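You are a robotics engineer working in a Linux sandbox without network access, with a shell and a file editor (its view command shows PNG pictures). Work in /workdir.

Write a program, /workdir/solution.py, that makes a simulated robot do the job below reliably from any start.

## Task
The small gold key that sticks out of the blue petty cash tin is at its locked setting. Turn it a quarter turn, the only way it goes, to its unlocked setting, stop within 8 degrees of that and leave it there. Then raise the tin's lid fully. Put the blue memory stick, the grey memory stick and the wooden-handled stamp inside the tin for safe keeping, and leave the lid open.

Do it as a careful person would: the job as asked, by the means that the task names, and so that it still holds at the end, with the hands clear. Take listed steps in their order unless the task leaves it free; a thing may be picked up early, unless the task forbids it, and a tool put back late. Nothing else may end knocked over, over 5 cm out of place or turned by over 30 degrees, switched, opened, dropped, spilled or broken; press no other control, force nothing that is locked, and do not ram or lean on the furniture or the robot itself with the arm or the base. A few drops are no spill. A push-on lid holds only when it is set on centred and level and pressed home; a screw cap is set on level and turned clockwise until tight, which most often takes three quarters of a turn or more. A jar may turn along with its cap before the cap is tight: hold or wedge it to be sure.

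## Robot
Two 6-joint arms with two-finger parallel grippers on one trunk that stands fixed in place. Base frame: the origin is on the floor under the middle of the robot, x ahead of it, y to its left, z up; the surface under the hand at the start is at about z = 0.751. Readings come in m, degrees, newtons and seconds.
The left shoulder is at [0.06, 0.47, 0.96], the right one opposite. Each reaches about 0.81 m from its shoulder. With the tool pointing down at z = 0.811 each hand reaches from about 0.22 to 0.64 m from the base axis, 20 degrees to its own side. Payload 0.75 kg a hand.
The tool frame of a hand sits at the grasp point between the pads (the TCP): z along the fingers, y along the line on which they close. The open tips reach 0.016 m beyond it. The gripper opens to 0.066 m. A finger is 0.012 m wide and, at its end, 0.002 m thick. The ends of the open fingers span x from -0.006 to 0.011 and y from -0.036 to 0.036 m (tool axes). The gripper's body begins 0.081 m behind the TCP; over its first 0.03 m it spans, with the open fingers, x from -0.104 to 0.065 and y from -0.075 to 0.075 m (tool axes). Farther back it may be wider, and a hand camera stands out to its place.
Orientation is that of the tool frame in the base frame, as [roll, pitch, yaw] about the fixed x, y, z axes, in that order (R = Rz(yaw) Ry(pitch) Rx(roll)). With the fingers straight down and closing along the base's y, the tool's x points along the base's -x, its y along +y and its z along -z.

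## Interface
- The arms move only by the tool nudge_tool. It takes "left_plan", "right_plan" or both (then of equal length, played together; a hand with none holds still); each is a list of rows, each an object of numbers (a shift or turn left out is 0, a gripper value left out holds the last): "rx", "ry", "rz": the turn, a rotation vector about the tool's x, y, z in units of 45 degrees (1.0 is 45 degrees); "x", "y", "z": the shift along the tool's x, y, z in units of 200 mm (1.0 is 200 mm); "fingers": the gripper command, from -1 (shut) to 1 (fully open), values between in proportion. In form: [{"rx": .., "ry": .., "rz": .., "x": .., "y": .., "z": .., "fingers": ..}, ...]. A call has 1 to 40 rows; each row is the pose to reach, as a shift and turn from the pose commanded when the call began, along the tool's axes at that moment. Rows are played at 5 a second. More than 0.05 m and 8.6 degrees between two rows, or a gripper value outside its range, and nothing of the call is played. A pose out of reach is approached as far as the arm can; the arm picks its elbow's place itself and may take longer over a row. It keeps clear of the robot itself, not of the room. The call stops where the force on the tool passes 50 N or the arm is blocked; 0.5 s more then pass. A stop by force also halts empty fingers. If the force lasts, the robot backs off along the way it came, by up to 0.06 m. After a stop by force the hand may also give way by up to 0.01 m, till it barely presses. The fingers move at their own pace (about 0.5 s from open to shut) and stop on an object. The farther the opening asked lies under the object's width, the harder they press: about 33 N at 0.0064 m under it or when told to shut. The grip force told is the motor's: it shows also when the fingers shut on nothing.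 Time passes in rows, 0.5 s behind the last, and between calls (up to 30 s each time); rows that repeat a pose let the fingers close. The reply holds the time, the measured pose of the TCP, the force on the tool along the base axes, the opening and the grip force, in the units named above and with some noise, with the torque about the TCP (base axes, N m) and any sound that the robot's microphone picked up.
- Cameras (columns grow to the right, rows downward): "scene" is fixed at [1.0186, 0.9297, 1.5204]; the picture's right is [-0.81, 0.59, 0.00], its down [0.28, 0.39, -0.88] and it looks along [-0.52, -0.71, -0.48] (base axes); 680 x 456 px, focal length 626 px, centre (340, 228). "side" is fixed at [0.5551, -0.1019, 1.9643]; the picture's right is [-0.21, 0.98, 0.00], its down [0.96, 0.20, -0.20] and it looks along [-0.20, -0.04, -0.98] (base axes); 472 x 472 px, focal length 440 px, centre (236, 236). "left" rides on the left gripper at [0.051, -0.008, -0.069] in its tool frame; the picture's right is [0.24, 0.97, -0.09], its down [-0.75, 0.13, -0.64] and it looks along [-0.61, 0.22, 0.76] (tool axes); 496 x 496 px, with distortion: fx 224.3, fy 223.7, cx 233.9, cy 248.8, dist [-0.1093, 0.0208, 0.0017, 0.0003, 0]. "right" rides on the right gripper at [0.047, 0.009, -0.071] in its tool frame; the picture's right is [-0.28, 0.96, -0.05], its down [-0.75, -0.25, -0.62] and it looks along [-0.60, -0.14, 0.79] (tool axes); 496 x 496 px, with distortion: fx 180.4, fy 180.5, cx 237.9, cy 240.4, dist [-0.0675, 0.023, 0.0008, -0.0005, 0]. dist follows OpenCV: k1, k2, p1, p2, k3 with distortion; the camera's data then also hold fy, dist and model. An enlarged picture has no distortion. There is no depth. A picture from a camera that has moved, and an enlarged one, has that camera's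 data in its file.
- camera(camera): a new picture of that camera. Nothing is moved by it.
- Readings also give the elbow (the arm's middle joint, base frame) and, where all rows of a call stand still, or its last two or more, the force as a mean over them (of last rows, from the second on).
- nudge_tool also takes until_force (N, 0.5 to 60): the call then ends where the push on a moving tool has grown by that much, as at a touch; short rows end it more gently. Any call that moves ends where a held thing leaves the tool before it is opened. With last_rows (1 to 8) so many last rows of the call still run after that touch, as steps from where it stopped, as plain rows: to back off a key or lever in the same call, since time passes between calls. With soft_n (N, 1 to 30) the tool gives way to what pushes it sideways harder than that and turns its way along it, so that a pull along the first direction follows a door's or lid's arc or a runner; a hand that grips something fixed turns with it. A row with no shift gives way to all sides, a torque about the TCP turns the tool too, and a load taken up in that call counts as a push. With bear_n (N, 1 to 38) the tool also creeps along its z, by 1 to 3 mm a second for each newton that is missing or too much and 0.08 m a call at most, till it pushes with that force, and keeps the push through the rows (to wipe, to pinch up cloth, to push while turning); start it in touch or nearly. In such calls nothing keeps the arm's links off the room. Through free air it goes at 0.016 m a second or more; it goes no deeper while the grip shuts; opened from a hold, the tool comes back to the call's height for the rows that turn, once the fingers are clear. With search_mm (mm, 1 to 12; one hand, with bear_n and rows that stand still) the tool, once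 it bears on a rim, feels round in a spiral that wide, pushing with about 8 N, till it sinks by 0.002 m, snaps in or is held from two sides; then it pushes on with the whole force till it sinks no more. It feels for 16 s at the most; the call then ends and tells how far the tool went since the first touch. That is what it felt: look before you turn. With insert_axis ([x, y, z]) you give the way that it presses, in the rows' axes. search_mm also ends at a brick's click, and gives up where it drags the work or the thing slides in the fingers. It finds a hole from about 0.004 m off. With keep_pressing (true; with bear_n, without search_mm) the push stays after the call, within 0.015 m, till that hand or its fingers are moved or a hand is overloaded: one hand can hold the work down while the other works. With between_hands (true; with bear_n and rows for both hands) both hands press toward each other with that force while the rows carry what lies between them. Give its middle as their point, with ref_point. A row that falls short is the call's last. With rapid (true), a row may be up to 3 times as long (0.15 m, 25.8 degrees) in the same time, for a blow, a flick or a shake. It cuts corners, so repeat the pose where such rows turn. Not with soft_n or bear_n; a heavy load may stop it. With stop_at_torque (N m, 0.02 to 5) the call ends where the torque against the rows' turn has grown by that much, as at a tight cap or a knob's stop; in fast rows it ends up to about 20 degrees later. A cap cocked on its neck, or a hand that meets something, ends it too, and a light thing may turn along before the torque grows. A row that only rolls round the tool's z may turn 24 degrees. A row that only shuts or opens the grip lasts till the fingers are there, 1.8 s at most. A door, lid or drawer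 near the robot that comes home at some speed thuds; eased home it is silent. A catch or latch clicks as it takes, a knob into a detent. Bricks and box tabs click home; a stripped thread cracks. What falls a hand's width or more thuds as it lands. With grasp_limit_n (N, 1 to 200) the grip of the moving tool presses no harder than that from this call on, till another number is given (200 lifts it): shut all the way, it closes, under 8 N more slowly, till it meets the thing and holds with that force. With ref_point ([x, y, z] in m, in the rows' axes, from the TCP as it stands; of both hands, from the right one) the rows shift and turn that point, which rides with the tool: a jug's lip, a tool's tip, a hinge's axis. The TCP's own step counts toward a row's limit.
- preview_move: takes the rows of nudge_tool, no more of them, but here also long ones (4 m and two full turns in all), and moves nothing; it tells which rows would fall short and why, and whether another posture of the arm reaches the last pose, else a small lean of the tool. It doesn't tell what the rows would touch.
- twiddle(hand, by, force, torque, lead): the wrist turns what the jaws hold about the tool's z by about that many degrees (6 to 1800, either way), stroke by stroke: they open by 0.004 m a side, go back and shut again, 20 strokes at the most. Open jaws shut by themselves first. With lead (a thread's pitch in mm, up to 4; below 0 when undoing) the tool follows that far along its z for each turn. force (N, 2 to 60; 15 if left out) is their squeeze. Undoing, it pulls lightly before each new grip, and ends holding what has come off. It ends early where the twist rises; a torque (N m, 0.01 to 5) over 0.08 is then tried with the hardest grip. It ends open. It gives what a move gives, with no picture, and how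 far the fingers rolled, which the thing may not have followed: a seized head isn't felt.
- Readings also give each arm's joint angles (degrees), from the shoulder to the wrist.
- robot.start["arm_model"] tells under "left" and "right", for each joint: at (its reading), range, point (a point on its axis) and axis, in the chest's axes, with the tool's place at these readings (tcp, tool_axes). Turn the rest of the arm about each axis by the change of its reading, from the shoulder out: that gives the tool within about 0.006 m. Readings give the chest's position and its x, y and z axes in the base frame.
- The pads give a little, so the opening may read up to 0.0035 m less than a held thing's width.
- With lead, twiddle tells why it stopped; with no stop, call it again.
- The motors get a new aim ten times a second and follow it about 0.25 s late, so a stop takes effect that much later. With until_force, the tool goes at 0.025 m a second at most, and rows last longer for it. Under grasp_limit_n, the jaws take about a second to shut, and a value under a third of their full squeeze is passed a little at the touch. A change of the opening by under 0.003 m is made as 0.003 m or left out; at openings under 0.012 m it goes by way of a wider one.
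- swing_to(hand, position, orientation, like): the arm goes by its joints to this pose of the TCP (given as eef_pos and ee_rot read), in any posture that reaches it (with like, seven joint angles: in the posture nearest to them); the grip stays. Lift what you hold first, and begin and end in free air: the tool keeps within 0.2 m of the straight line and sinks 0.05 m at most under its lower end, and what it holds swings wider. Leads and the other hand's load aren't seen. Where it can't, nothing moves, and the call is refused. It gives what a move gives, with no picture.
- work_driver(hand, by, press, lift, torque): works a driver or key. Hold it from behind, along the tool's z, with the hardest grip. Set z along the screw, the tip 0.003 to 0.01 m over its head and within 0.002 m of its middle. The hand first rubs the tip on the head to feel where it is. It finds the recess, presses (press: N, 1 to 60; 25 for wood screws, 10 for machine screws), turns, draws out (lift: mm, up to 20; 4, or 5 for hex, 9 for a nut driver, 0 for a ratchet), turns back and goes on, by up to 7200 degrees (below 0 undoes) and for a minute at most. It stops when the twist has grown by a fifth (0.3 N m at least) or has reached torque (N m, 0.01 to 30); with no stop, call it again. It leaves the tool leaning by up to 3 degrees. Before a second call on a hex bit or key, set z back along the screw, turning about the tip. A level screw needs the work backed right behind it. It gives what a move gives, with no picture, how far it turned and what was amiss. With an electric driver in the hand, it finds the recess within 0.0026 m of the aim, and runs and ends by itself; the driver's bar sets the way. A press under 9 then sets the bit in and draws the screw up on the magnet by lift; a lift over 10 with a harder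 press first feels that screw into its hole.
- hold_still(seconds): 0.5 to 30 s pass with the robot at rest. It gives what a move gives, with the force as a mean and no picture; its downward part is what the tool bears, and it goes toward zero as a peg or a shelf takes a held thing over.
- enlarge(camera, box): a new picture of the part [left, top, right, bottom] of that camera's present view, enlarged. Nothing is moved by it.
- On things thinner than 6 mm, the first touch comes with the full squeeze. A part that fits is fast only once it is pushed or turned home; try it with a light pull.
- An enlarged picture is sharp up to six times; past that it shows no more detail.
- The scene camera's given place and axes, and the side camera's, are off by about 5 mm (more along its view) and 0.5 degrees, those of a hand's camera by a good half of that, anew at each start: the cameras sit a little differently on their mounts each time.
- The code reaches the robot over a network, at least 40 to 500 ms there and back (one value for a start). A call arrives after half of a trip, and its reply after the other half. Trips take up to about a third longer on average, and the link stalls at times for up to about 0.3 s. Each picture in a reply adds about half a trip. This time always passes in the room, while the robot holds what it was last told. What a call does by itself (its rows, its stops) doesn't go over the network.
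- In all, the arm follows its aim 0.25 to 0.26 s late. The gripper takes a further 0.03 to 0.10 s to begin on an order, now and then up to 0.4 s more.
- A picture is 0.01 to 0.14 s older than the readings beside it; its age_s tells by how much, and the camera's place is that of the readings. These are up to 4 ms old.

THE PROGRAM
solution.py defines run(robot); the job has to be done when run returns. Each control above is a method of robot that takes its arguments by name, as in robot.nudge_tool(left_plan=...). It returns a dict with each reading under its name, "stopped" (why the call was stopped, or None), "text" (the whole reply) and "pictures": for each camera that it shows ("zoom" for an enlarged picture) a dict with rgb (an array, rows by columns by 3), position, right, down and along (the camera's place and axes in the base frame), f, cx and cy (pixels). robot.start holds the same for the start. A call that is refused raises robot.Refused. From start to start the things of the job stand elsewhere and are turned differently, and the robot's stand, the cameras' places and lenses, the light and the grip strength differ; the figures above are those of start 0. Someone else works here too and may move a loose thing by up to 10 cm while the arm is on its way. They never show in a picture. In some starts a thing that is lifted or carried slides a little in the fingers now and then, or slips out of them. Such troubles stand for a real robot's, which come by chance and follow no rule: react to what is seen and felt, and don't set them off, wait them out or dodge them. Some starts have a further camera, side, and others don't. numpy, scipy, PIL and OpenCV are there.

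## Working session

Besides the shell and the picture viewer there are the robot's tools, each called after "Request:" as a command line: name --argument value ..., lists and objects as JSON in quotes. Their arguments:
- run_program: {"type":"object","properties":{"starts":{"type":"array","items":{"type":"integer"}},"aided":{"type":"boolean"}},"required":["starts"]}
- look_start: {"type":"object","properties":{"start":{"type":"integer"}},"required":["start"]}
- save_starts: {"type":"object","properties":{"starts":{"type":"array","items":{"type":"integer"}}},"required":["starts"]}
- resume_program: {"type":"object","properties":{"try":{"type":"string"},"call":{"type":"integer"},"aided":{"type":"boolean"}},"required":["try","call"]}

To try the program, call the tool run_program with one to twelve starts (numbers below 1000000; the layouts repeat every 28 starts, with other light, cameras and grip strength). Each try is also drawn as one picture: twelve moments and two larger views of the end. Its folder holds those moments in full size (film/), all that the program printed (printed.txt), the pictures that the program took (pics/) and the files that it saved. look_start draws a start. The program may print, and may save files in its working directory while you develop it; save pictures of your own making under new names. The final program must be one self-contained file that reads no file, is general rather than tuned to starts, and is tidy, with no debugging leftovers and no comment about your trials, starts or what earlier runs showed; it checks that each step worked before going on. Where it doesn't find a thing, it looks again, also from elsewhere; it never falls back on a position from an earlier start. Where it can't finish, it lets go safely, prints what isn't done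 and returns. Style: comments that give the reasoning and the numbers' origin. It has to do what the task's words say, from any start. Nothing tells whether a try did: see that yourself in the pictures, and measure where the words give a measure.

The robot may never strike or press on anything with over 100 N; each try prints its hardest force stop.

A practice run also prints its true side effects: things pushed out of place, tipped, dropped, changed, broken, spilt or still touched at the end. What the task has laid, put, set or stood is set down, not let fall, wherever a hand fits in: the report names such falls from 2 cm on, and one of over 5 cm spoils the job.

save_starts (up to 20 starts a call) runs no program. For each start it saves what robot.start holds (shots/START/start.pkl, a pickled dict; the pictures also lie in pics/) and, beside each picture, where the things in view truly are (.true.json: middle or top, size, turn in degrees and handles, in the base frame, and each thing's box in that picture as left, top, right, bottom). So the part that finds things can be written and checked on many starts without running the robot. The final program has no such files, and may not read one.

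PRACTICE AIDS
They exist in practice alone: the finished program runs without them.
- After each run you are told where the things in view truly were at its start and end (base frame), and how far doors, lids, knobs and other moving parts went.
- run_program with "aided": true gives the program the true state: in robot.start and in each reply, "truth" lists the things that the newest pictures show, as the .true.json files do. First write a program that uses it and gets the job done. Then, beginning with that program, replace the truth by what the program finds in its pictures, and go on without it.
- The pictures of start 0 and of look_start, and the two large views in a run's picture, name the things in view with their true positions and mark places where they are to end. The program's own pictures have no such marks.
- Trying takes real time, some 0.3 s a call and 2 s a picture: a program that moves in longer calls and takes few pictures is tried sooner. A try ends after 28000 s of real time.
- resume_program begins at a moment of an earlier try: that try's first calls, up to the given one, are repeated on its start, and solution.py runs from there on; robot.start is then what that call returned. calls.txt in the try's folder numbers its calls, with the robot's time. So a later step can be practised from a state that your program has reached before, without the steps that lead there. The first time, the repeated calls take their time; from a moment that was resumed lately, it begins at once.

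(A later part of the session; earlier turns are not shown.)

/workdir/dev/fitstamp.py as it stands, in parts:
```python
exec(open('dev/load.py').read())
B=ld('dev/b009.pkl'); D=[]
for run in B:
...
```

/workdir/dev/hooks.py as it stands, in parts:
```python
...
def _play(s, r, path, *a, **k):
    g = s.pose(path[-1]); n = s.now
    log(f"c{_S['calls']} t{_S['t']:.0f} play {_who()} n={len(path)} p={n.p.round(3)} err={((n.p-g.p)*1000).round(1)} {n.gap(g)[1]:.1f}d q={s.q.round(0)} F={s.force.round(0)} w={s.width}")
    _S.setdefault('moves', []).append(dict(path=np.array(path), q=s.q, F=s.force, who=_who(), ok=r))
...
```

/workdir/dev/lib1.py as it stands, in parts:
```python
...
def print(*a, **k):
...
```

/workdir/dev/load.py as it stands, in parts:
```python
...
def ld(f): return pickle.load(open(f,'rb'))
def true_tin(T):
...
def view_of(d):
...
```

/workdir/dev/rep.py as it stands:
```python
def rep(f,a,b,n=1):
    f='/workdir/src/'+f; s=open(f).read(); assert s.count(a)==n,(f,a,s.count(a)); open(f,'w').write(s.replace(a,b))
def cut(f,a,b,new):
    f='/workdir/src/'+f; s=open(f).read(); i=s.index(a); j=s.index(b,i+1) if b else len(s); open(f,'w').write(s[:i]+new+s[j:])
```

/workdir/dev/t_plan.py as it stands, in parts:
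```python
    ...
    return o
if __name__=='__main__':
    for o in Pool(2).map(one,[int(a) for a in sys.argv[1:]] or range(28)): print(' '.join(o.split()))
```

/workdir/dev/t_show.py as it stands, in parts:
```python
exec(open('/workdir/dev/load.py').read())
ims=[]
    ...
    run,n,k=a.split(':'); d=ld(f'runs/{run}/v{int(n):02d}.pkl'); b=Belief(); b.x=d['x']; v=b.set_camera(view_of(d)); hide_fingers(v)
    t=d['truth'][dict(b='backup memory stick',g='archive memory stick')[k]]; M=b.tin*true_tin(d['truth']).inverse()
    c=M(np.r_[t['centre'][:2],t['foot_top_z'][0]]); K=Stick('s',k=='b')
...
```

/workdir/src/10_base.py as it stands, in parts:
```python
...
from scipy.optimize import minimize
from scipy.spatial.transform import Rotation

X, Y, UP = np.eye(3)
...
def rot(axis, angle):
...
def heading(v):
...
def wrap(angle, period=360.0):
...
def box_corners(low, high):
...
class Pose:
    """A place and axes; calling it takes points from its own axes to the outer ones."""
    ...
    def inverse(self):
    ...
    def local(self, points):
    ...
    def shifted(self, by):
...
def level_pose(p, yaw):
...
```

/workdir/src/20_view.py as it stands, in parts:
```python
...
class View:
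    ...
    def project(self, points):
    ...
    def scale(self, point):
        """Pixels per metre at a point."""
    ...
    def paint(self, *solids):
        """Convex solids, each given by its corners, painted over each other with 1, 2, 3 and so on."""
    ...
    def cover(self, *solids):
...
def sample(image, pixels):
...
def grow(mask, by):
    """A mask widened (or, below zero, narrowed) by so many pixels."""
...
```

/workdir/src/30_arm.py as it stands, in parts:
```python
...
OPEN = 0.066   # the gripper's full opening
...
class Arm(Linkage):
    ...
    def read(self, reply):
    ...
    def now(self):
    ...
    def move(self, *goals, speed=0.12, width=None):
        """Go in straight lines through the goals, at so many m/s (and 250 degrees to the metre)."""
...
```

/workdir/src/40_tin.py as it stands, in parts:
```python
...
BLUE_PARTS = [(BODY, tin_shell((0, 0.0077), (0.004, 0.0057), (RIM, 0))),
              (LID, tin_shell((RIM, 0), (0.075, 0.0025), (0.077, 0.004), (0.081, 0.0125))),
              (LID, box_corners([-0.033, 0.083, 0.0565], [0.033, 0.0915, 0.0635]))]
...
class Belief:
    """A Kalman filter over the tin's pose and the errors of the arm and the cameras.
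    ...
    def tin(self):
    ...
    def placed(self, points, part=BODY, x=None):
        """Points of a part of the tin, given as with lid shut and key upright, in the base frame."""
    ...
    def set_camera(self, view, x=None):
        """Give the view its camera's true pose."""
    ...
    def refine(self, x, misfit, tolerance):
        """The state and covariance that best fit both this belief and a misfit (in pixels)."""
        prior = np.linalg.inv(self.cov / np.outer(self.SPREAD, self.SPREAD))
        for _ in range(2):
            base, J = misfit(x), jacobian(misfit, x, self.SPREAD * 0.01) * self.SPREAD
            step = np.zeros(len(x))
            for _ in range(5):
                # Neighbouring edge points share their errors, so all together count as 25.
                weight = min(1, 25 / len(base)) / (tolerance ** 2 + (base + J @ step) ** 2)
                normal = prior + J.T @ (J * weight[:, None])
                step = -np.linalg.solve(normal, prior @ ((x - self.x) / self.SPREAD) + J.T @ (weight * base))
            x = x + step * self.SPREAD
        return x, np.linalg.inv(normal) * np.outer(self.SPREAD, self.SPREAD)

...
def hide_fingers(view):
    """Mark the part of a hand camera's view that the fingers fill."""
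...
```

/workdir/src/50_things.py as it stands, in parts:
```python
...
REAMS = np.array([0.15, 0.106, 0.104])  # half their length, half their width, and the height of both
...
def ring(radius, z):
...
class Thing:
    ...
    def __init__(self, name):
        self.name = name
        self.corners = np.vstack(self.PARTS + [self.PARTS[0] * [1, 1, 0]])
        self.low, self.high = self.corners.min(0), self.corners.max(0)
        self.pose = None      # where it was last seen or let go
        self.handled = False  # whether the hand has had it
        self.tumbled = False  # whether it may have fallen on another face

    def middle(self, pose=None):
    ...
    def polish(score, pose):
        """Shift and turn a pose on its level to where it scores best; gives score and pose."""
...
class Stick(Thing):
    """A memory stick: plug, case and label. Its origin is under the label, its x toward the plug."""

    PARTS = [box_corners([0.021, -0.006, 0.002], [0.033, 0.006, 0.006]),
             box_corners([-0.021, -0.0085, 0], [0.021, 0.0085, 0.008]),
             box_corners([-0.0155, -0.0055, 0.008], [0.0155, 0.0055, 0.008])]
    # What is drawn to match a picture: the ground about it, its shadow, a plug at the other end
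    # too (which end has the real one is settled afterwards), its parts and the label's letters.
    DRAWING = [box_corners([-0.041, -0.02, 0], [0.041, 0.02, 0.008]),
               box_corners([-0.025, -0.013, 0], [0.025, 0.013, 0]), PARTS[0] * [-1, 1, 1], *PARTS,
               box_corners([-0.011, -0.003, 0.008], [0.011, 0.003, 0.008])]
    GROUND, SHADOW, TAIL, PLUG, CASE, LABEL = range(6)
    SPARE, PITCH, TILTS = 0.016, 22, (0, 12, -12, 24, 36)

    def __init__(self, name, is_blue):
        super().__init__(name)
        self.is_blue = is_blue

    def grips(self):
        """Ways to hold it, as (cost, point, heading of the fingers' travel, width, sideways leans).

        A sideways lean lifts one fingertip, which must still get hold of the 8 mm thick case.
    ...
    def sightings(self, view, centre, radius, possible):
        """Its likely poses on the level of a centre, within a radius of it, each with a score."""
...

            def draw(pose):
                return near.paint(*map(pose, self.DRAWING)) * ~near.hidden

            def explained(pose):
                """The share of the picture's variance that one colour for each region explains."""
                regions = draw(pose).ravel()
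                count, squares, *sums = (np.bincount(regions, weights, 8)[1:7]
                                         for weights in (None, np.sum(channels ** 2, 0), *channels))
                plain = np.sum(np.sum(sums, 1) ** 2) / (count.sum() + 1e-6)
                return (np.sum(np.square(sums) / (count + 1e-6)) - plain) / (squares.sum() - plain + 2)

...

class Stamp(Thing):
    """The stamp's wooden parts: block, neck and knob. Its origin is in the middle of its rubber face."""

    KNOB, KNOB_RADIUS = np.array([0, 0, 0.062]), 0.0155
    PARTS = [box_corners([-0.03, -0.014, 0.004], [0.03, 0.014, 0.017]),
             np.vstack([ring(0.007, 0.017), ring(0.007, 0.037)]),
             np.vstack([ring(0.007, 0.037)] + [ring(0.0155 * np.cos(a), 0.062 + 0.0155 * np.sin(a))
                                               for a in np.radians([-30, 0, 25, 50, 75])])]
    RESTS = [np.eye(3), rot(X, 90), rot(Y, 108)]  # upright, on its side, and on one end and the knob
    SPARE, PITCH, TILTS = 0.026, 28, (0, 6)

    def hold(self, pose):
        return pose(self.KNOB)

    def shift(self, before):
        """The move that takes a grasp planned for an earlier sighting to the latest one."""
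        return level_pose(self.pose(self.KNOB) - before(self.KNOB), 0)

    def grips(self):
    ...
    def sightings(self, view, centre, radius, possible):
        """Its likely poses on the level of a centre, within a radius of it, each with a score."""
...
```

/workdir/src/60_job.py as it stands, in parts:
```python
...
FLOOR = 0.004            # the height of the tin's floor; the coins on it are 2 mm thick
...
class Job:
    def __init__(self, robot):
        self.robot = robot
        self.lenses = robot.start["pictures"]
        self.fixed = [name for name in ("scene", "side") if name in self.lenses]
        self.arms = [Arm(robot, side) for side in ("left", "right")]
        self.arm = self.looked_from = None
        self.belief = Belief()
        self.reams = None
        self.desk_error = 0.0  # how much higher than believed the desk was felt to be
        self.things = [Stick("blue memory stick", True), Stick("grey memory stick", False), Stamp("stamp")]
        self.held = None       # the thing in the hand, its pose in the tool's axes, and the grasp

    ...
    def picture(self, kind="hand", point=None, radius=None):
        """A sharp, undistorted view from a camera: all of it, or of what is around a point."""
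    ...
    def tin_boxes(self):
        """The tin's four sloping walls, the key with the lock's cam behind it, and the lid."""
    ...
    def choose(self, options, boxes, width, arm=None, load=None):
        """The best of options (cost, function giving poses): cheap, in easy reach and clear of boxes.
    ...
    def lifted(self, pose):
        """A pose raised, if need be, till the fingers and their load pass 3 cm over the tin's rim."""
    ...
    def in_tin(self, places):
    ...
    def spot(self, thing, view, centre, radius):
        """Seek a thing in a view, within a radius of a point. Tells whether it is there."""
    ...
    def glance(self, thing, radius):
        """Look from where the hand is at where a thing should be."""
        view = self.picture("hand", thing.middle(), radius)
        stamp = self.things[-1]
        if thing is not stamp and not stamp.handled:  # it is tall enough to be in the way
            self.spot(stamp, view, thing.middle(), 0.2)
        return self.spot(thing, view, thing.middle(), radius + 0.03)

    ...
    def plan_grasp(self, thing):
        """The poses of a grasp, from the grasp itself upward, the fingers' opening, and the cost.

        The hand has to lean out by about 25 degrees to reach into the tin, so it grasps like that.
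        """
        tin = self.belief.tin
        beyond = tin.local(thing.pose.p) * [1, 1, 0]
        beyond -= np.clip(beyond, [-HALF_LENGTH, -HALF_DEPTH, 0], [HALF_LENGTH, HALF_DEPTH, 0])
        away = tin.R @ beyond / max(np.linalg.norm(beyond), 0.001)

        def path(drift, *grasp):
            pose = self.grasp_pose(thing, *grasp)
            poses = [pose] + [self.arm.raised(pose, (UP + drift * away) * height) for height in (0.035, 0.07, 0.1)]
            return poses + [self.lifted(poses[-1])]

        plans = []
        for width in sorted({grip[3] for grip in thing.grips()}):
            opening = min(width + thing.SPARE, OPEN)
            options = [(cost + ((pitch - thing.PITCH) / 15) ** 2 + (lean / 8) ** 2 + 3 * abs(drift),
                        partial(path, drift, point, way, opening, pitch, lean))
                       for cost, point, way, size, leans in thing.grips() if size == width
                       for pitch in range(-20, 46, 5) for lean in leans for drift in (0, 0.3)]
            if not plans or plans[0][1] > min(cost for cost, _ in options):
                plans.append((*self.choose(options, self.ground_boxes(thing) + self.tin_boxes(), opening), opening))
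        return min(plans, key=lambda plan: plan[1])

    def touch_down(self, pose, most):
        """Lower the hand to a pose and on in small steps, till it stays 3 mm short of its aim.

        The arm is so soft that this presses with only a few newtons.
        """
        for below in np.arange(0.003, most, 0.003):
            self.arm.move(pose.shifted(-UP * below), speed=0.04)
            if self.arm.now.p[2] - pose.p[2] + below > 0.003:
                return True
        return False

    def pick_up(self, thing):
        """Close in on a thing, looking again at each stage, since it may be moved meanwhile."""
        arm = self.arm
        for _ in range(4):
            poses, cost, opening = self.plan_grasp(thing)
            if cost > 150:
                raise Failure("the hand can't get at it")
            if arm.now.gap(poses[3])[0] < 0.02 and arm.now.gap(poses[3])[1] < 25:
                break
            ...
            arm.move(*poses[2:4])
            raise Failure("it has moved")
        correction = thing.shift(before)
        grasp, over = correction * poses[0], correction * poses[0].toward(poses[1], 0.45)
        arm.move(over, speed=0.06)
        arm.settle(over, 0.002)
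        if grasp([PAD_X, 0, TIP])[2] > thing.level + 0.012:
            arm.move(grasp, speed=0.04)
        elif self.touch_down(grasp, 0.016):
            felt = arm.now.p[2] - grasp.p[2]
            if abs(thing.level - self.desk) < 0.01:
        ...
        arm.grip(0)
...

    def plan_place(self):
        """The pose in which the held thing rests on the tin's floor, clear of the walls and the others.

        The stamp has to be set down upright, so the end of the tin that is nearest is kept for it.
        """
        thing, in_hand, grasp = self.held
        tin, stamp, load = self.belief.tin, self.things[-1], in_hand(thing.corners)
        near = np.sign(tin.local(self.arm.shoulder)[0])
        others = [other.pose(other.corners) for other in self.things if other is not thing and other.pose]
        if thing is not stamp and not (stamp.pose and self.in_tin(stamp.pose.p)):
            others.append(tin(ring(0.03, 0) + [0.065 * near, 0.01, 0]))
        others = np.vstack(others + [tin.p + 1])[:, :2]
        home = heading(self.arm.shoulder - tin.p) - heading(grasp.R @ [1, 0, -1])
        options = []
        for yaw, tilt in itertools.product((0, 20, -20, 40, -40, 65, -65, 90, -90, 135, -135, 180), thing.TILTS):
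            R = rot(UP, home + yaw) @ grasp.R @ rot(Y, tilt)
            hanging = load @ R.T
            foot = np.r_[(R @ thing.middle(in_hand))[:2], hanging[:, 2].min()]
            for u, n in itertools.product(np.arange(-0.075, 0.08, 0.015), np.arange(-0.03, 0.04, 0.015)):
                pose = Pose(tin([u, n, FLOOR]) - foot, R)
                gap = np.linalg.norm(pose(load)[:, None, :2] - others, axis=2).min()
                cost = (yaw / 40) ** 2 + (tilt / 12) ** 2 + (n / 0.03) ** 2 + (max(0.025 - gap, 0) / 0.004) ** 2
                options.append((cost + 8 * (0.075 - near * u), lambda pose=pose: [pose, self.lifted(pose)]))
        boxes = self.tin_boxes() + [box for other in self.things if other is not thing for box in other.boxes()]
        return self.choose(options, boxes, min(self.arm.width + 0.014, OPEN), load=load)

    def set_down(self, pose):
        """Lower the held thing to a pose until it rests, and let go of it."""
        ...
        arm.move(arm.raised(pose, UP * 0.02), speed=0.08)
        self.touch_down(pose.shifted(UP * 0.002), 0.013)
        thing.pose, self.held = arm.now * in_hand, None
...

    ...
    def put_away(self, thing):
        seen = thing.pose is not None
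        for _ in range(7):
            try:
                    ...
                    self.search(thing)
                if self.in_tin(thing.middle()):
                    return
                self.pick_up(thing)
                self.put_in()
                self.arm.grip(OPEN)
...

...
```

View /tmp/s.png

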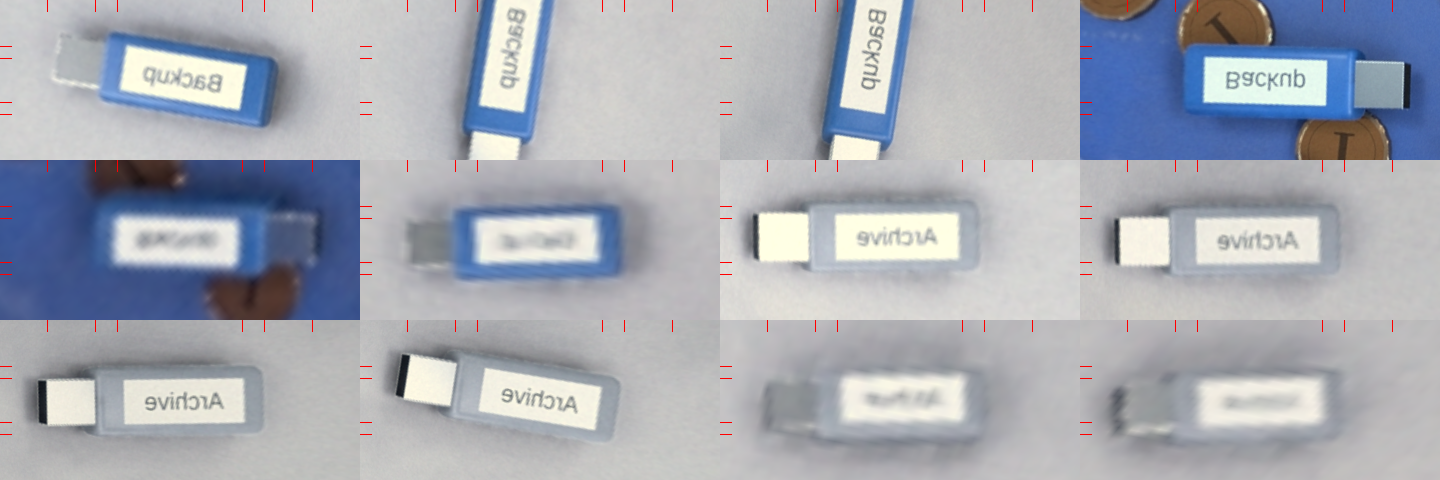

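```bash
cd /workdir && python - <<'E'
exec(open('dev/rep.py').read())
cut('50_things.py',"    # What is drawn to match","    SPARE, PITCH, TILTS = 0.016",'''    # What is drawn to match a picture. The plug mirrors the room and may be at either end, so
    # both ends are left out of the match, as are the label's letters.
    GROUND, SHADOW, ENDS, CASE, LABEL, LETTERS = range(1, 7)
    DRAWING = [box_corners([-x, -y, foot], [x, y, top]) for x, y, foot, top in [
        (0.036, 0.02, 0, 0.008), (0.025, 0.013, 0, 0), (0.038, 0.0075, 0, 0.007),
        (0.021, 0.0085, 0, 0.008), (0.0155, 0.0057, 0.008, 0.008), (0.012, 0.0035, 0.008, 0.008)]]
''')
cut('50_things.py',"            def draw(pose):\n                return near.paint(*map(pose, self.DRAWING))","class Stamp",'''            clear = ~near.hidden & ~grow(near.warm > 0.2, 2)  # of coins and the stamp

            def draw(pose):
                return near.paint(*map(pose, self.DRAWING)) * clear

            def explained(pose):
                """The share of the picture's variance that one colour for each region explains."""
                regions, used = draw(pose).ravel(), [self.GROUND, self.SHADOW, self.CASE, self.LABEL]
                count, squares, *sums = (np.bincount(regions, weights, 7)[used]
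                                         for weights in (None, np.sum(channels ** 2, 0), *channels))
                plain = np.sum(np.sum(sums, 1) ** 2) / (count.sum() + 1e-6)
                return (np.sum(np.square(sums) / (count + 1e-6)) - plain) / (squares.sum() - plain + 1.5)

            def plug_edges(pose):
                tip = near.cover(pose(box_corners([0.028, -0.007, 0.003], [0.035, 0.007, 0.006])))
                return np.sum(np.abs(light - cv2.GaussianBlur(light, (0, 0), 1.5))[tip & clear])

            score, pose = self.polish(explained, guess)
            ground, case, label = (draw(pose) == region for region in (self.GROUND, self.CASE, self.LABEL))
            if min(ground.sum(), case.sum(), label.sum()) < 20:
                continue
            contrast = light[label].mean() - light[case].mean()
            # From afar the blue case blurs with its white label.
            is_blue = np.median(near.blue[case]) > np.interp(view.scale(pose.p), [600, 1500], [0.075, 0.12])
            self.dbg = score, contrast, np.median(near.blue[case]), light[ground].std(), light[case].std(), light[label].std(), is_blue, view.scale(pose.p)
            if self.is_blue is None or is_blue == self.is_blue and score > 0.3 and 0.17 < contrast < (1.2 if is_blue else 0.65):
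                yield (score + min(contrast, 0.3) - min(light[ground].std(), 0.25),
                       max(pose, pose * level_pose(0 * UP, 180), key=plug_edges))


''')
E
cat > dev/t_things.py <<'E'
exec(open('/workdir/dev/load.py').read())
from multiprocessing import Pool
B=ld('dev/b009.pkl')
def one(f):
    d=ld(f); b=Belief(); run=f.rsplit('/',1)[0]; b.x=d['x'] if 'x' in d else B[run]
    v=b.set_camera(view_of(d)); M=b.tin*true_tin(d['truth']).inverse()
    if v.kind=='hand': hide_fingers(v)
    T={k[0]:d['truth'][k] for k in('backup memory stick','archive memory stick')}
    K=Stick('s',None); K.tumbled=bool(int(sys.argv[1])); S=[]; t0=time.time(); tin=b.tin
    blocked=v.cover(tin(box_corners(-REAMS,REAMS*[1,1,0])),*[b.placed(c,p) for p,c in BLUE_PARTS])
    L=[(tin([0,.15,-.104]),.35,lambda P:sample(blocked.view(np.uint8),v.project(P)[None])[0]==0)]
    if b.x[11]>50: L.append((tin([0,0,.005]),.14,lambda P:np.all(np.abs(tin.local(P)[...,:2])<[.115,.074],-1)))
    for c,r,po in L:
        for s,p in K.sightings(v,c,r,po): S.append((s,p,K.dbg))
    o=f"{f.split('start')[1][:-4]:12} {time.time()-t0:.1f}s"; seen=set()
    for s,p,(e_,l,bl,g,cs,ls,ib,sc) in sorted(S,key=lambda s:-s[0]):
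        D={k:np.linalg.norm(M(T[k]['centre'])-p([.006,0,.004])) for k in T}; k=min(D,key=D.get); e=D[k]
        y=wrap(heading(p.R[:,0])-T[k]['yaw']-90)
        if e>0.025 or abs(wrap(y,180))>20: k='X'
        if k in seen or (k=='X' and (l<.13 or e_<.3)): continue
        seen.add(k)
        o+=f" | {k} {s:.2f} R{e_:.2f} "+(f"y{y:.0f} " if k!='X' else '')+f"L{l:.2f} b{bl:.2f}{'!' if k!='X' and ib!=(k=='b') else ''} g{g:.2f} c{cs/l:.2f}"
    return o.replace('0.','.')
if __name__=='__main__':
    for o in Pool(2).map(one,sys.argv[2:]): print(o)
E
ls runs/009_start31; OMP_NUM_THREADS=1 python dev/t_things.py 0 runs/020_start2/v{03,13,14,17,19,20,21,22,23,24,30,89,90,92,93,94}.pkl
```

```text
2/v03        .5s | b 1.05 R.79 y-1 L.41 b.21 g.04 c.21 | a .80 R.58 y-1 L.27 b.03 g.05 c.24
2/v13        .5s | b .98 R.73 y-1 L.46 b.26 g.05 c.34
2/v14        .5s | b .93 R.67 y-1 L.42 b.27 g.04 c.41 | a .75 R.51 y-2 L.27 b.02 g.04 c.41 | X .45 R.40 L.45 b.04 g.25 c.92
2/v17        .5s | b .83 R.58 y-0 L.43 b.28 g.05 c.50 | X .40 R.31 L.20 b-.02 g.11 c.51
2/v19        .5s | b .99 R.74 y-1 L.48 b.36 g.05 c.28
2/v20        .7s | b .95 R.71 y1 L.69 b.30 g.07 c.31
2/v21        .8s | a .78 R.57 y-1 L.26 b.03 g.05 c.25 | b .65 R.48 y-5 L.61 b.28 g.12 c.38
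2/v22        .5s | a .61 R.43 y1 L.22 b.04 g.05 c.55
2/v23        .7s | a .83 R.60 y-2 L.28 b.04 g.05 c.25 | b .52 R.37 y178 L.76 b.31 g.15 c.40
2/v24        .5s | a .62 R.43 y-1 L.25 b.05 g.05 c.53
2/v30        .5s | a .49 R.24 y178 L.32 b.02 g.05 c.98
2/v89        .5s | a .45 R.21 y178 L.29 b.02 g.05 c1.13
2/v90        .6s
2/v92        .5s | b 1.09 R.84 y-179 L.59 b.28 g.05 c.21 | X 1.01 R.76 L.69 b.32 g.05 c.29
2/v93        .5s | b .93 R.68 y2 L.44 b.34 g.05 c.32
2/v94        .7s | a .80 R.58 y-1 L.26 b.04 g.05 c.28 | b .66 R.48 y4 L.63 b.27 g.12 c.39ls: cannot access 'runs/009_start31': No such file or directory
```

```bash
cd /workdir && python - <<'E'
exec(open('dev/rep.py').read())
cut('50_things.py',"    # What is drawn to match","    SPARE, PITCH, TILTS = 0.016",'''    # What is drawn to match a picture: boxes (half length, half width, foot, top) and their regions.
    # The plug mirrors the room and may be at either end, so both ends are left out, as are the letters.
    LEFT_OUT, GROUND, SHADOW, SIDES, CASE, LABEL = range(6)
    DRAWING = [box_corners([-x, -y, foot], [x, y, top]) for x, y, foot, top in [
        (0.036, 0.02, 0, 0.008), (0.025, 0.013, 0, 0), (0.021, 0.0085, 0, 0.008), (0.038, 0.0075, 0, 0.007),
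        (0.021, 0.0085, 0.008, 0.008), (0.0155, 0.0057, 0.008, 0.008), (0.012, 0.0035, 0.008, 0.008)]]
    REGIONS = np.array([LEFT_OUT, GROUND, SHADOW, SIDES, LEFT_OUT, CASE, LABEL, LEFT_OUT])
''')
rep('50_things.py',"return near.paint(*map(pose, self.DRAWING)) * clear","return self.REGIONS[near.paint(*map(pose, self.DRAWING))] * clear")
rep('50_things.py',"regions, used = draw(pose).ravel(), [self.GROUND, self.SHADOW, self.CASE, self.LABEL]","regions = draw(pose).ravel()")
rep('50_things.py',"np.bincount(regions, weights, 7)[used]","np.bincount(regions, weights, 6)[1:]")
E
sed -i "s/(f\"y{y:.0f} \" if k!='X' else '')/(f\"y{y:.0f} \" if k!='X' else str((tin.local(p.p)*100).round().astype(int)))/" dev/t_things.py
ls -d runs/009*; ls runs/009_start32; OMP_NUM_THREADS=1 python dev/t_things.py 0 runs/020_start2/v{03,13,14,17,19,20,21,22,23,24,30,89,90,92,93,94}.pkl
```

```text
runs/009_start32
runs/009_start33
runs/009_start35
runs/009_start40
runs/009_start41
runs/009_start43
runs/009_start45
runs/009_start46
runs/009_start48
runs/009_start51
runs/009_start54
runs/009_start55
calls.txt
film
film.png
h_blue.pkl
h_grey.pkl
h_key.pkl
h_lip.pkl
h_pre.pkl
h_stamp.pkl
h_start.pkl
h_survey.pkl
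log.pkl
log.txt
pics
printed.txt
s_front.pkl
s_tin.pkl
solution.py
start.pkl
t_front.pkl
t_tin.pkl
2/v03        .4s | b 1.06 R.81 y-1 L.42 b.23 g.04 c.18 | a .77 R.57 y-2 L.25 b.03 g.05 c.24
2/v13        .5s | b .98 R.73 y-1 L.44 b.26 g.05 c.33
2/v14        .5s | b 1.02 R.76 y0 L.46 b.27 g.04 c.28 | a .67 R.51 y-3 L.20 b.02 g.04 c.32 | X .24 R.30 [ 15  35 -10]L.19 b-.12 g.37 c1.93
2/v17        .5s | b 1.01 R.75 y-0 L.49 b.29 g.05 c.28
2/v19        .5s | b 1.06 R.81 y-1 L.49 b.36 g.05 c.21
2/v20        .7s | b 1.06 R.83 y-1 L.57 b.29 g.07 c.23 | X .44 R.32 [-7  7  1]L.21 b.31 g.09 c1.20
2/v21        .7s | b .77 R.59 y-1 L.46 b.22 g.12 c.33 | a .75 R.55 y-0 L.24 b.03 g.05 c.23
2/v22        .5s | a .75 R.56 y-1 L.24 b.04 g.05 c.33
2/v23        .7s | a .80 R.60 y-0 L.25 b.03 g.05 c.23 | b .57 R.56 y-177 L.18 b.13 g.17 c1.14
2/v24        .5s | a .76 R.54 y0 L.27 b.05 g.05 c.30
2/v30        .5s | a .68 R.49 y-2 L.24 b.04 g.05 c.32
2/v89        .5s | a .64 R.46 y-1 L.23 b.04 g.05 c.38
2/v90        .6s
2/v92        .6s | b 1.11 R.86 y-180 L.59 b.28 g.05 c.20
2/v93        .5s | b 1.03 R.78 y-1 L.45 b.35 g.06 c.17
2/v94        .7s | a .80 R.59 y-1 L.25 b.04 g.04 c.26 | b .78 R.60 y2 L.46 b.22 g.12 c.37
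```

```bash
cd /workdir && OMP_NUM_THREADS=1 python dev/t_things.py 0 runs/009_start*/h_{survey,grey}.pkl | sed 's/ c[0-9.]*//g; s/ g\.[0-9]*//g'
```

```text
multiprocessing.pool.RemoteTraceback: 
"""
Traceback (most recent call last):
  File "/workdir/dev/t_things.py", line 5, in one
    d=ld(f); b=Belief(); run=f.rsplit('/',1)[0]; b.x=d['x'] if 'x' in d else B[run]
                                                                             ~^^^^^
KeyError: 'runs/009_start40'
"""

The above exception was the direct cause of the following exception:

Traceback (most recent call last):
  File "/workdir/dev/t_things.py", line 25, in <module>
    for o in Pool(2).map(one,sys.argv[2:]): print(o)
             ~~~~~~~~~~~^^^^^^^^^^^^^^^^^^
KeyError: 'runs/009_start40'
```

```bash
cd /workdir && python -c "
import pickle;B=pickle.load(open('dev/b009.pkl','rb'));B={'runs/'+k.split('/')[-1]:v for k,v in B.items()};pickle.dump(B,open('dev/b009.pkl','wb'))"; OMP_NUM_THREADS=1 python dev/t_things.py 0 runs/009_start*/h_{survey,grey}.pkl | sed 's/ c[0-9.]*//g; s/ g\.[0-9]*//g'
```

```text
32/h_survey  .5s | b 1.08 R.81 y0 L.47 b.16 | a .89 R.66 y2 L.26 b.01
33/h_survey  .5s | b .99 R.75 y-0 L.46 b.21 | a .82 R.58 y-1 L.30 b.02
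35/h_survey  .5s | b .95 R.72 y1 L.48 b.16 | a .81 R.58 y0 L.28 b.01
40/h_survey  .5s | b .79 R.60 y-1 L.42 b.16 | a .69 R.51 y-1 L.24 b.02
41/h_survey  .5s | a .95 R.73 y1 L.27 b.01 | b .92 R.71 y0 L.47 b.15
43/h_survey  .5s | b 1.06 R.80 y0 L.47 b.22 | a .90 R.68 y0 L.26 b.02
45/h_survey  .5s | b 1.03 R.78 y-0 L.41 b.19 | a .76 R.58 y1 L.23 b.01
46/h_survey  .5s | b .98 R.74 y-0 L.45 b.17 | a .83 R.59 y-0 L.30 b.02
48/h_survey  .5s | b 1.01 R.76 y-0 L.48 b.17 | a .82 R.57 y2 L.30 b.02
51/h_survey  .5s | b .99 R.74 y-0 L.46 b.18 | a .85 R.61 y-1 L.30 b.02
54/h_survey  .5s | b 1.06 R.80 y-0 L.40 b.18 | a .88 R.71 y0 L.21 b.02
55/h_survey  .5s | b 1.00 R.76 y1 L.36 b.16 | a .76 R.60 y2 L.22 b.01
32/h_grey    .4s | a .91 R.70 y-1 L.25 b.05
33/h_grey    .4s | a .85 R.62 y-0 L.34 b.03
35/h_grey    .5s | a .81 R.58 y0 L.28 b.02
41/h_grey    .5s | a .97 R.73 y0 L.31 b.02
43/h_grey    .4s | a .89 R.65 y0 L.28 b.03
45/h_grey    .5s | a .93 R.68 y0 L.30 b.04
48/h_grey    .5s | a .93 R.68 y0 L.35 b.03
51/h_grey    .4s | a .95 R.70 y-1 L.35 b.02
54/h_grey    .5s | a .88 R.70 y0 L.22 b.03
55/h_grey    .5s | a .78 R.62 y-1 L.21 b.02
```

```bash
cd /workdir && python - <<'E'
exec(open('dev/rep.py').read())
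J='60_job.py'
# grasp: prefer not to swing the hand round
rep(J,'''            options = [(cost + ((pitch - thing.PITCH) / 15) ** 2 + (lean / 8) ** 2 + 3 * abs(drift),
''','''            options = [(cost + ((pitch - 25) / 15) ** 2 + (lean / 8) ** 2 + 3 * drift + (wrap(way - now) / 120) ** 2,
''')
rep(J,'''        away = tin.R @ beyond / max(np.linalg.norm(beyond), 0.001)
''','''        away, now = tin.R @ beyond / max(np.linalg.norm(beyond), 0.001), heading(self.arm.now.R[:, 1])
''')
rep('50_things.py',"    SPARE, PITCH, TILTS = 0.016, 22, (0, 12, -12, 24, 36)\n",'''    SPARE = 0.016                  # how much wider than it the fingers open
    TILTS = (0, 12, -12, 24, 36)   # it may be set down on one end first
''')
rep('50_things.py',"    SPARE, PITCH, TILTS = 0.026, 28, (0, 6)\n","    SPARE, TILTS = 0.026, (0, 6)\n")
cut(J,"    def touch_down(","    def pick_up(",'''    def touch_down(self, pose):
        """Lower the hand in small steps to about a pose, till it stops following. Tells whether it did.

        Friction alone holds it back by up to 3 mm. The arm is so soft that 3 mm more is a few newtons.
        """
        slack = 0.003
        for above in np.arange(0.005, -0.016, -0.003):
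            self.arm.move(pose.shifted(UP * above), speed=0.04)
            lag = self.arm.now.p[2] - pose.p[2] - above
            if lag > max(slack, 0) + 0.003:
                return True
            slack = min(slack, lag)
        return False

''')
rep(J,"self.touch_down(grasp, 0.016)","self.touch_down(grasp)")
rep(J,"self.touch_down(pose.shifted(UP * 0.002), 0.013)","self.touch_down(pose.shifted(UP * 0.002))")
cut(J,"    def plan_place(","    def set_down(",'''    def plan_place(self):
        """The pose in which the held thing rests on the tin's floor, clear of the walls and the others.

        The stamp has to be set down upright, so the end of the tin that is nearest is kept for it.
        """
        thing, in_hand, grasp = self.held
        tin, load = self.belief.tin, in_hand(thing.corners)
        near = np.sign(tin.local(self.arm.shoulder)[0])
        others = [other.pose(other.corners) for other in self.things if other is not thing and other.pose]
        if thing is not self.stamp and not self.stamp.stowed:
            others += [tin(ring(radius, 0) + [0.07 * near, 0.01, 0]) for radius in (0.012, 0.028)]
        others = np.vstack(others + [tin.p + 1])[:, :2]
        home = heading(self.arm.shoulder - tin.p) - heading(grasp.R @ [1, 0, -1])
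        options = []
        for yaw, tilt in itertools.product((0, 20, -20, 40, -40, 65, -65, 90, -90, 135, -135, 180), thing.TILTS):
            R = rot(UP, home + yaw) @ grasp.R @ rot(Y, tilt)
            hanging = load @ R.T
            foot = np.r_[(R @ thing.middle(in_hand))[:2], hanging[:, 2].min()]
            for u, n in itertools.product(np.arange(-0.075, 0.08, 0.015), np.arange(-0.03, 0.04, 0.015)):
                pose = Pose(tin([u, n, FLOOR]) - foot, R)
                gap = cdist(pose(load)[:, :2], others).min()
                cost = (yaw / 40) ** 2 + (tilt / 12) ** 2 + (n / 0.03) ** 2 + (max(0.02 - gap, 0) / 0.002) ** 2
                options.append((cost + 8 * (0.075 - near * u), lambda pose=pose: [pose, self.lifted(pose)]))
        boxes = self.tin_boxes() + [box for other in self.things if other is not thing for box in other.boxes()]
        return self.choose(options, boxes, min(self.arm.width + 0.014, OPEN), load=load)

''')
rep('10_base.py',"from scipy.spatial.transform","from scipy.spatial.distance import cdist\nfrom scipy.spatial.transform")
rep('50_things.py',"""        self.corners = np.vstack(self.PARTS + [self.PARTS[0] * [1, 1, 0]])
""","""        self.corners = np.unique(np.vstack([np.vstack(self.PARTS) * [middle, 1, 1] for middle in (0, 1)]
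                                           + [self.PARTS[0] * [1, 1, 0]]), axis=0)
""")
rep('50_things.py',"""        self.tumbled = False  #""","""        self.stowed = False   # whether it has been seen in the tin
        self.tumbled = False  #""")
rep(J,'''        self.things = [Stick("blue memory stick", True), Stick("grey memory stick", False), Stamp("stamp")]
''','''        self.stamp = Stamp("stamp")
        self.things = [Stick("blue memory stick", True), Stick("grey memory stick", False), self.stamp]
''')
rep(J,'''        stamp = self.things[-1]
        if thing is not stamp and not stamp.handled:  # it is tall enough to be in the way
            self.spot(stamp, view, thing.middle(), 0.2)
''','''        if thing is not self.stamp and not self.stamp.handled:  # it is tall enough to be in the way
            self.spot(self.stamp, view, thing.middle(), 0.2)
''')
rep(J,'''                if self.in_tin(thing.middle()):
                    return
''','''                if self.in_tin(thing.middle()):
                    thing.stowed = True
                    return
''')
rep(J,"for _ in range(7):","for _ in range(5):")
E
sed -i 's/F={s.force.round(0)} w={s.width}")/F={s.force.round(0)} w={s.width} gf={_S['"'last'"'].get(s.side+'"'_finger_force'"')}")/' dev/hooks.py
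cat dev/t_plan.py; OMP_NUM_THREADS=1 python dev/t_plan.py | cut -c1-220
```

```text
exec(open('/workdir/dev/load.py').read())
import os
from multiprocessing import Pool
def setup(s):
    st,T=shot(s); t=true_tin(T)
    class Rb: start=st
    j=Job(Rb); j.belief.x[6:10]=[*t.p,heading(t.R[:,0])]
    f=f'/workdir/dev/reams{s}.pkl'
    if not os.path.exists(f):
        v=View(st['pictures']['scene'],'scene'); b,q=j.belief.match(v,tin_edges,14); b.set_camera(v); r=b.tin.inverse()*find_reams(v,b); pickle.dump((r.p,r.R),open(f,'wb'))
    j.reams=Pose(*ld(f))
    for th,n,dy in zip(j.things,('backup memory stick','archive memory stick','paid stamp'),(90,90,0)):
        x=T[n]; th.pose=level_pose([*x['centre'][:2],j.desk],x['yaw']+dy)*level_pose([-.006*(dy>0),0,0],0)
    j.arm=min(j.arms,key=lambda a:j.plan_key(a)[1]); return j
def describe(j,th,poses,cost,opening):
    g=poses[0]; y=g.R[:,1]
    return f" | {th.name[:4]} c{cost:.0f} o{opening*1000:.0f} p{np.degrees(np.arcsin(-g.R[2,0])):.0f} l{np.degrees(np.arcsin(y[2])):.0f} y{wrap(heading(y)-heading(th.pose.R[:,0])):.0f} r{j.arm.room(j.arm.solve(poses)):.0f}"
def one(s):
    t0=time.time(); j=setup(s); hand,c=j.plan_key(j.arm); o=f"{s:2d} n{j.reams.p[1]*1000:.0f} {j.arm.side[0]} key{c:.0f} {time.time()-t0:.0f}s"
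    j.belief.x[11]=105
    for th in j.things:
        t0=time.time(); poses,cost,opening=j.plan_grasp(th); o+=describe(j,th,poses,cost,opening)
        j.held=th,poses[0].inverse()*th.pose,poses[0]; j.arm.width=min(opening-th.SPARE+.003,.054)
        (p,ov),c=j.plan_place(); th.pose=p*j.held[1]; j.held=None
        o+=f" > c{c:.0f} {(j.belief.tin.local(th.middle())[:2]*1000).round().astype(int)} t{np.degrees(np.arccos(min(th.pose.R[2,2],1))):.0f} {time.time()-t0:.0f}s"
    return o
if __name__=='__main__':
    for o in Pool(2).map(one,[int(a) for a in sys.argv[1:]] or range(28)): print(' '.join(o.split()))
0 n-16 l key0 0s | blue c0 o34 p25 l0 y-90 r6 > c2 [ 45 -15] t12 0s | grey c0 o34 p30 l0 y-90 r6 > c2 [ 0 -30] t0 0s | stam c0 o57 p25 l0 y-6 r6 > c0 [-60 0] t0 0s
1 n-18 l key0 0s | blue c0 o34 p25 l0 y-90 r8 > c3 [15 0] t12 0s | grey c1 o34 p40 l0 y-90 r7 > c17 [-15 -30] t12 0s | stam c0 o57 p25 l0 y-130 r10 > c1 [-60 30] t0 0s
2 n-20 l key0 0s | blue c0 o34 p25 l0 y-90 r10 > c1 [ 0 -15] t0 0s | grey c0 o34 p30 l0 y-90 r5 > c3 [ 75 -15] t12 0s | stam c0 o57 p25 l0 y-147 r18 > c1 [-75 0] t0 0s
3 n-34 l key0 0s | blue c0 o34 p25 l0 y-90 r6 > c1 [ 0 -15] t0 0s | grey c0 o34 p35 l0 y-90 r5 > c2 [ 60 -15] t0 0s | stam c0 o57 p25 l0 y-28 r6 > c0 [-75 0] t0 0s
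4 n-40 l key2 0s | blue c2 o34 p15 l0 y90 r18 > c1 [0 0] t0 0s | grey c0 o34 p25 l0 y-90 r13 > c2 [ 45 -30] t0 0s | stam c0 o57 p25 l0 y-21 r10 > c0 [-75 0] t0 0s
5 n-18 l key0 0s | blue c1 o34 p40 l0 y-90 r5 > c1 [ 15 -15] t0 0s | grey c1 o34 p25 l-6 y-90 r7 > c6 [75 15] t0 0s | stam c0 o57 p25 l0 y-76 r9 > c0 [-75 0] t0 0s
6 n-38 l key0 0s | blue c0 o34 p20 l0 y-90 r9 > c2 [ 0 -15] t12 0s | grey c0 o34 p30 l0 y-90 r7 > c6 [ 75 -15] t12 0s | stam c0 o57 p25 l0 y174 r8 > c0 [-75 0] t0 0s
7 n-20 l key0 0s | blue c1 o34 p30 l-6 y-90 r8 > c2 [ 0 -30] t0 0s | grey c0 o34 p25 l0 y-90 r10 > c1 [ 45 -15] t0 0s | stam c0 o57 p25 l0 y-90 r10 > c0 [-75 0] t0 0s
8 n-32 l key0 0s | blue c1 o34 p20 l6 y-90 r12 > c1 [0 0] t0 0s | grey c2 o34 p35 l-6 y-97 r6 > c5 [ 75 -15] t12 0s | stam c0 o57 p25 l0 y157 r10 > c0 [-75 0] t0 0s
9 n-24 l key0 0s | blue c3 o34 p5 l0 y-90 r15 > c1 [-15 15] t0 0s | grey c0 o34 p25 l0 y-90 r9 > c2 [ 45 -15] t0 0s | stam c0 o57 p25 l0 y-28 r5 > c0 [-75 0] t0 0s
10 n-20 l key0 0s | blue c0 o34 p15 l0 y-90 r14 > c7 [-15 15] t12 0s | grey c1 o34 p30 l-6 y-90 r5 > c4 [ 45 -30] t12 0s | stam c0 o57 p25 l0 y25 r6 > c1 [-75 0] t0 0s
11 n-42 l key0 0s | blue c0 o34 p35 l0 y-90 r10 > c2 [ 60 -15] t0 0s | grey c1 o34 p40 l0 y-90 r6 > c2 [ 15 -30] t0 0s | stam c0 o57 p25 l0 y156 r9 > c0 [-75 0] t0 0s
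12 n-20 l key2 0s | blue c2 o34 p15 l0 y90 r12 > c1 [0 0] t0 0s | grey c1 o34 p15 l0 y-90 r7 > c1 [45 0] t0 0s | stam c0 o57 p25 l0 y133 r8 > c0 [-75 0] t0 0s
13 n-32 l key0 0s | blue c3 o34 p35 l0 y90 r12 > c2 [ 15 -30] t0 0s | grey c0 o34 p35 l0 y-90 r5 > c3 [ 75 -15] t12 0s | stam c0 o57 p25 l0 y-11 r8 > c0 [-60 0] t0 0s
14 n-38 l key0 0s | blue c0 o34 p25 l0 y-90 r8 > c1 [ 0 -15] t0 0s | grey c0 o34 p30 l0 y-90 r5 > c5 [ 60 -15] t12 0s | stam c0 o57 p25 l0 y139 r15 > c0 [-75 0] t0 0s
15 n-34 l key0 0s | blue c0 o34 p25 l0 y-90 r10 > c1 [ 0 -15] t0 0s | grey c0 o34 p35 l0 y-90 r5 > c3 [ 75 -15] t12 0s | stam c0 o57 p25 l0 y-56 r6 > c0 [-75 0] t0 0s
16 n-16 l key0 0s | blue c1 o34 p20 l0 y-90 r10 > c1 [ 0 -15] t0 0s | grey c1 o34 p25 l-6 y-90 r8 > c3 [ 75 -30] t12 0s | stam c0 o57 p25 l0 y173 r10 > c0 [-75 0] t0 0s
17 n-42 l key0 0s | blue c2 o34 p20 l0 y-97 r10 > c2 [ 0 -15] t12 0s | grey c2 o34 p40 l-6 y-90 r4 > c20 [ 75 -30] t12 0s | stam c0 o57 p25 l0 y81 r10 > c0 [-75 0] t0 0s
18 n-42 r key39 1s | blue c2 o34 p15 l-6 y-97 r15 > c1 [0 0] t0 0s | grey c4 o34 p34 l-12 y-97 r8 > c2 [ 75 -15] t0 0s | stam c0 o57 p25 l0 y-156 r8 > c0 [-75 0] t0 0s
19 n-42 l key0 0s | blue c3 o34 p30 l6 y-83 r13 > c1 [ 0 -15] t0 0s | grey c1 o34 p35 l-6 y-90 r7 > c3 [ 75 -30] t0 0s | stam c0 o57 p25 l0 y-178 r10 > c0 [-75 0] t0 0s
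20 n-8 l key0 0s | blue c0 o34 p25 l0 y-90 r7 > c1 [ 0 -15] t0 0s | grey c0 o34 p25 l0 y-90 r8 > c3 [ 75 -15] t12 0s | stam c0 o57 p25 l0 y42 r7 > c1 [-60 30] t0 0s
21 n-26 l key0 0s | blue c0 o34 p25 l0 y-90 r5 > c1 [ 0 -15] t0 0s | grey c1 o34 p40 l0 y-90 r7 > c2 [45 0] t12 0s | stam c0 o57 p25 l0 y-162 r6 > c1 [-60 15] t0 0s
22 n-54 l key0 0s | blue c2 o34 p40 l0 y-90 r8 > c1 [ 15 -15] t0 0s | grey c0 o34 p35 l0 y-90 r5 > c9 [75 15] t0 0s | stam c0 o57 p25 l0 y77 r9 > c0 [-60 15] t0 0s
23 n-40 l key0 0s | blue c1 o34 p10 l0 y-90 r11 > c1 [0 0] t0 0s | grey c2 o34 p25 l-6 y-97 r9 > c2 [ 75 -15] t0 0s | stam c0 o57 p25 l0 y-131 r9 > c1 [-60 -15] t0 0s
24 n-46 l key0 0s | blue c7 o34 p39 l-12 y-97 r6 > c2 [ 45 -15] t12 1s | grey c3 o34 p29 l-12 y-97 r8 > c3 [ 0 -30] t0 0s | stam c0 o57 p25 l0 y1 r12 > c0 [-60 0] t0 0s
25 n-16 l key0 0s | blue c0 o34 p25 l0 y-90 r12 > c3 [ 0 -30] t12 0s | grey c0 o34 p35 l0 y-90 r5 > c17 [ 60 -30] t12 0s | stam c0 o57 p25 l0 y84 r5 > c0 [-75 0] t0 0s
26 n-20 l key0 0s | blue c3 o34 p25 l6 y90 r13 > c1 [ 0 -15] t0 0s | grey c0 o34 p35 l0 y-90 r5 > c3 [ 75 -30] t12 0s | stam c0 o57 p25 l0 y-164 r20 > c1 [-75 0] t0 0s
27 n-26 r key0 0s | blue c1 o34 p10 l0 y-90 r6 > c1 [15 0] t0 0s | grey c0 o34 p25 l0 y-90 r11 > c3 [75 15] t12 0s | stam c0 o57 p25 l0 y-23 r8 > c0 [-75 0] t0 0s
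```

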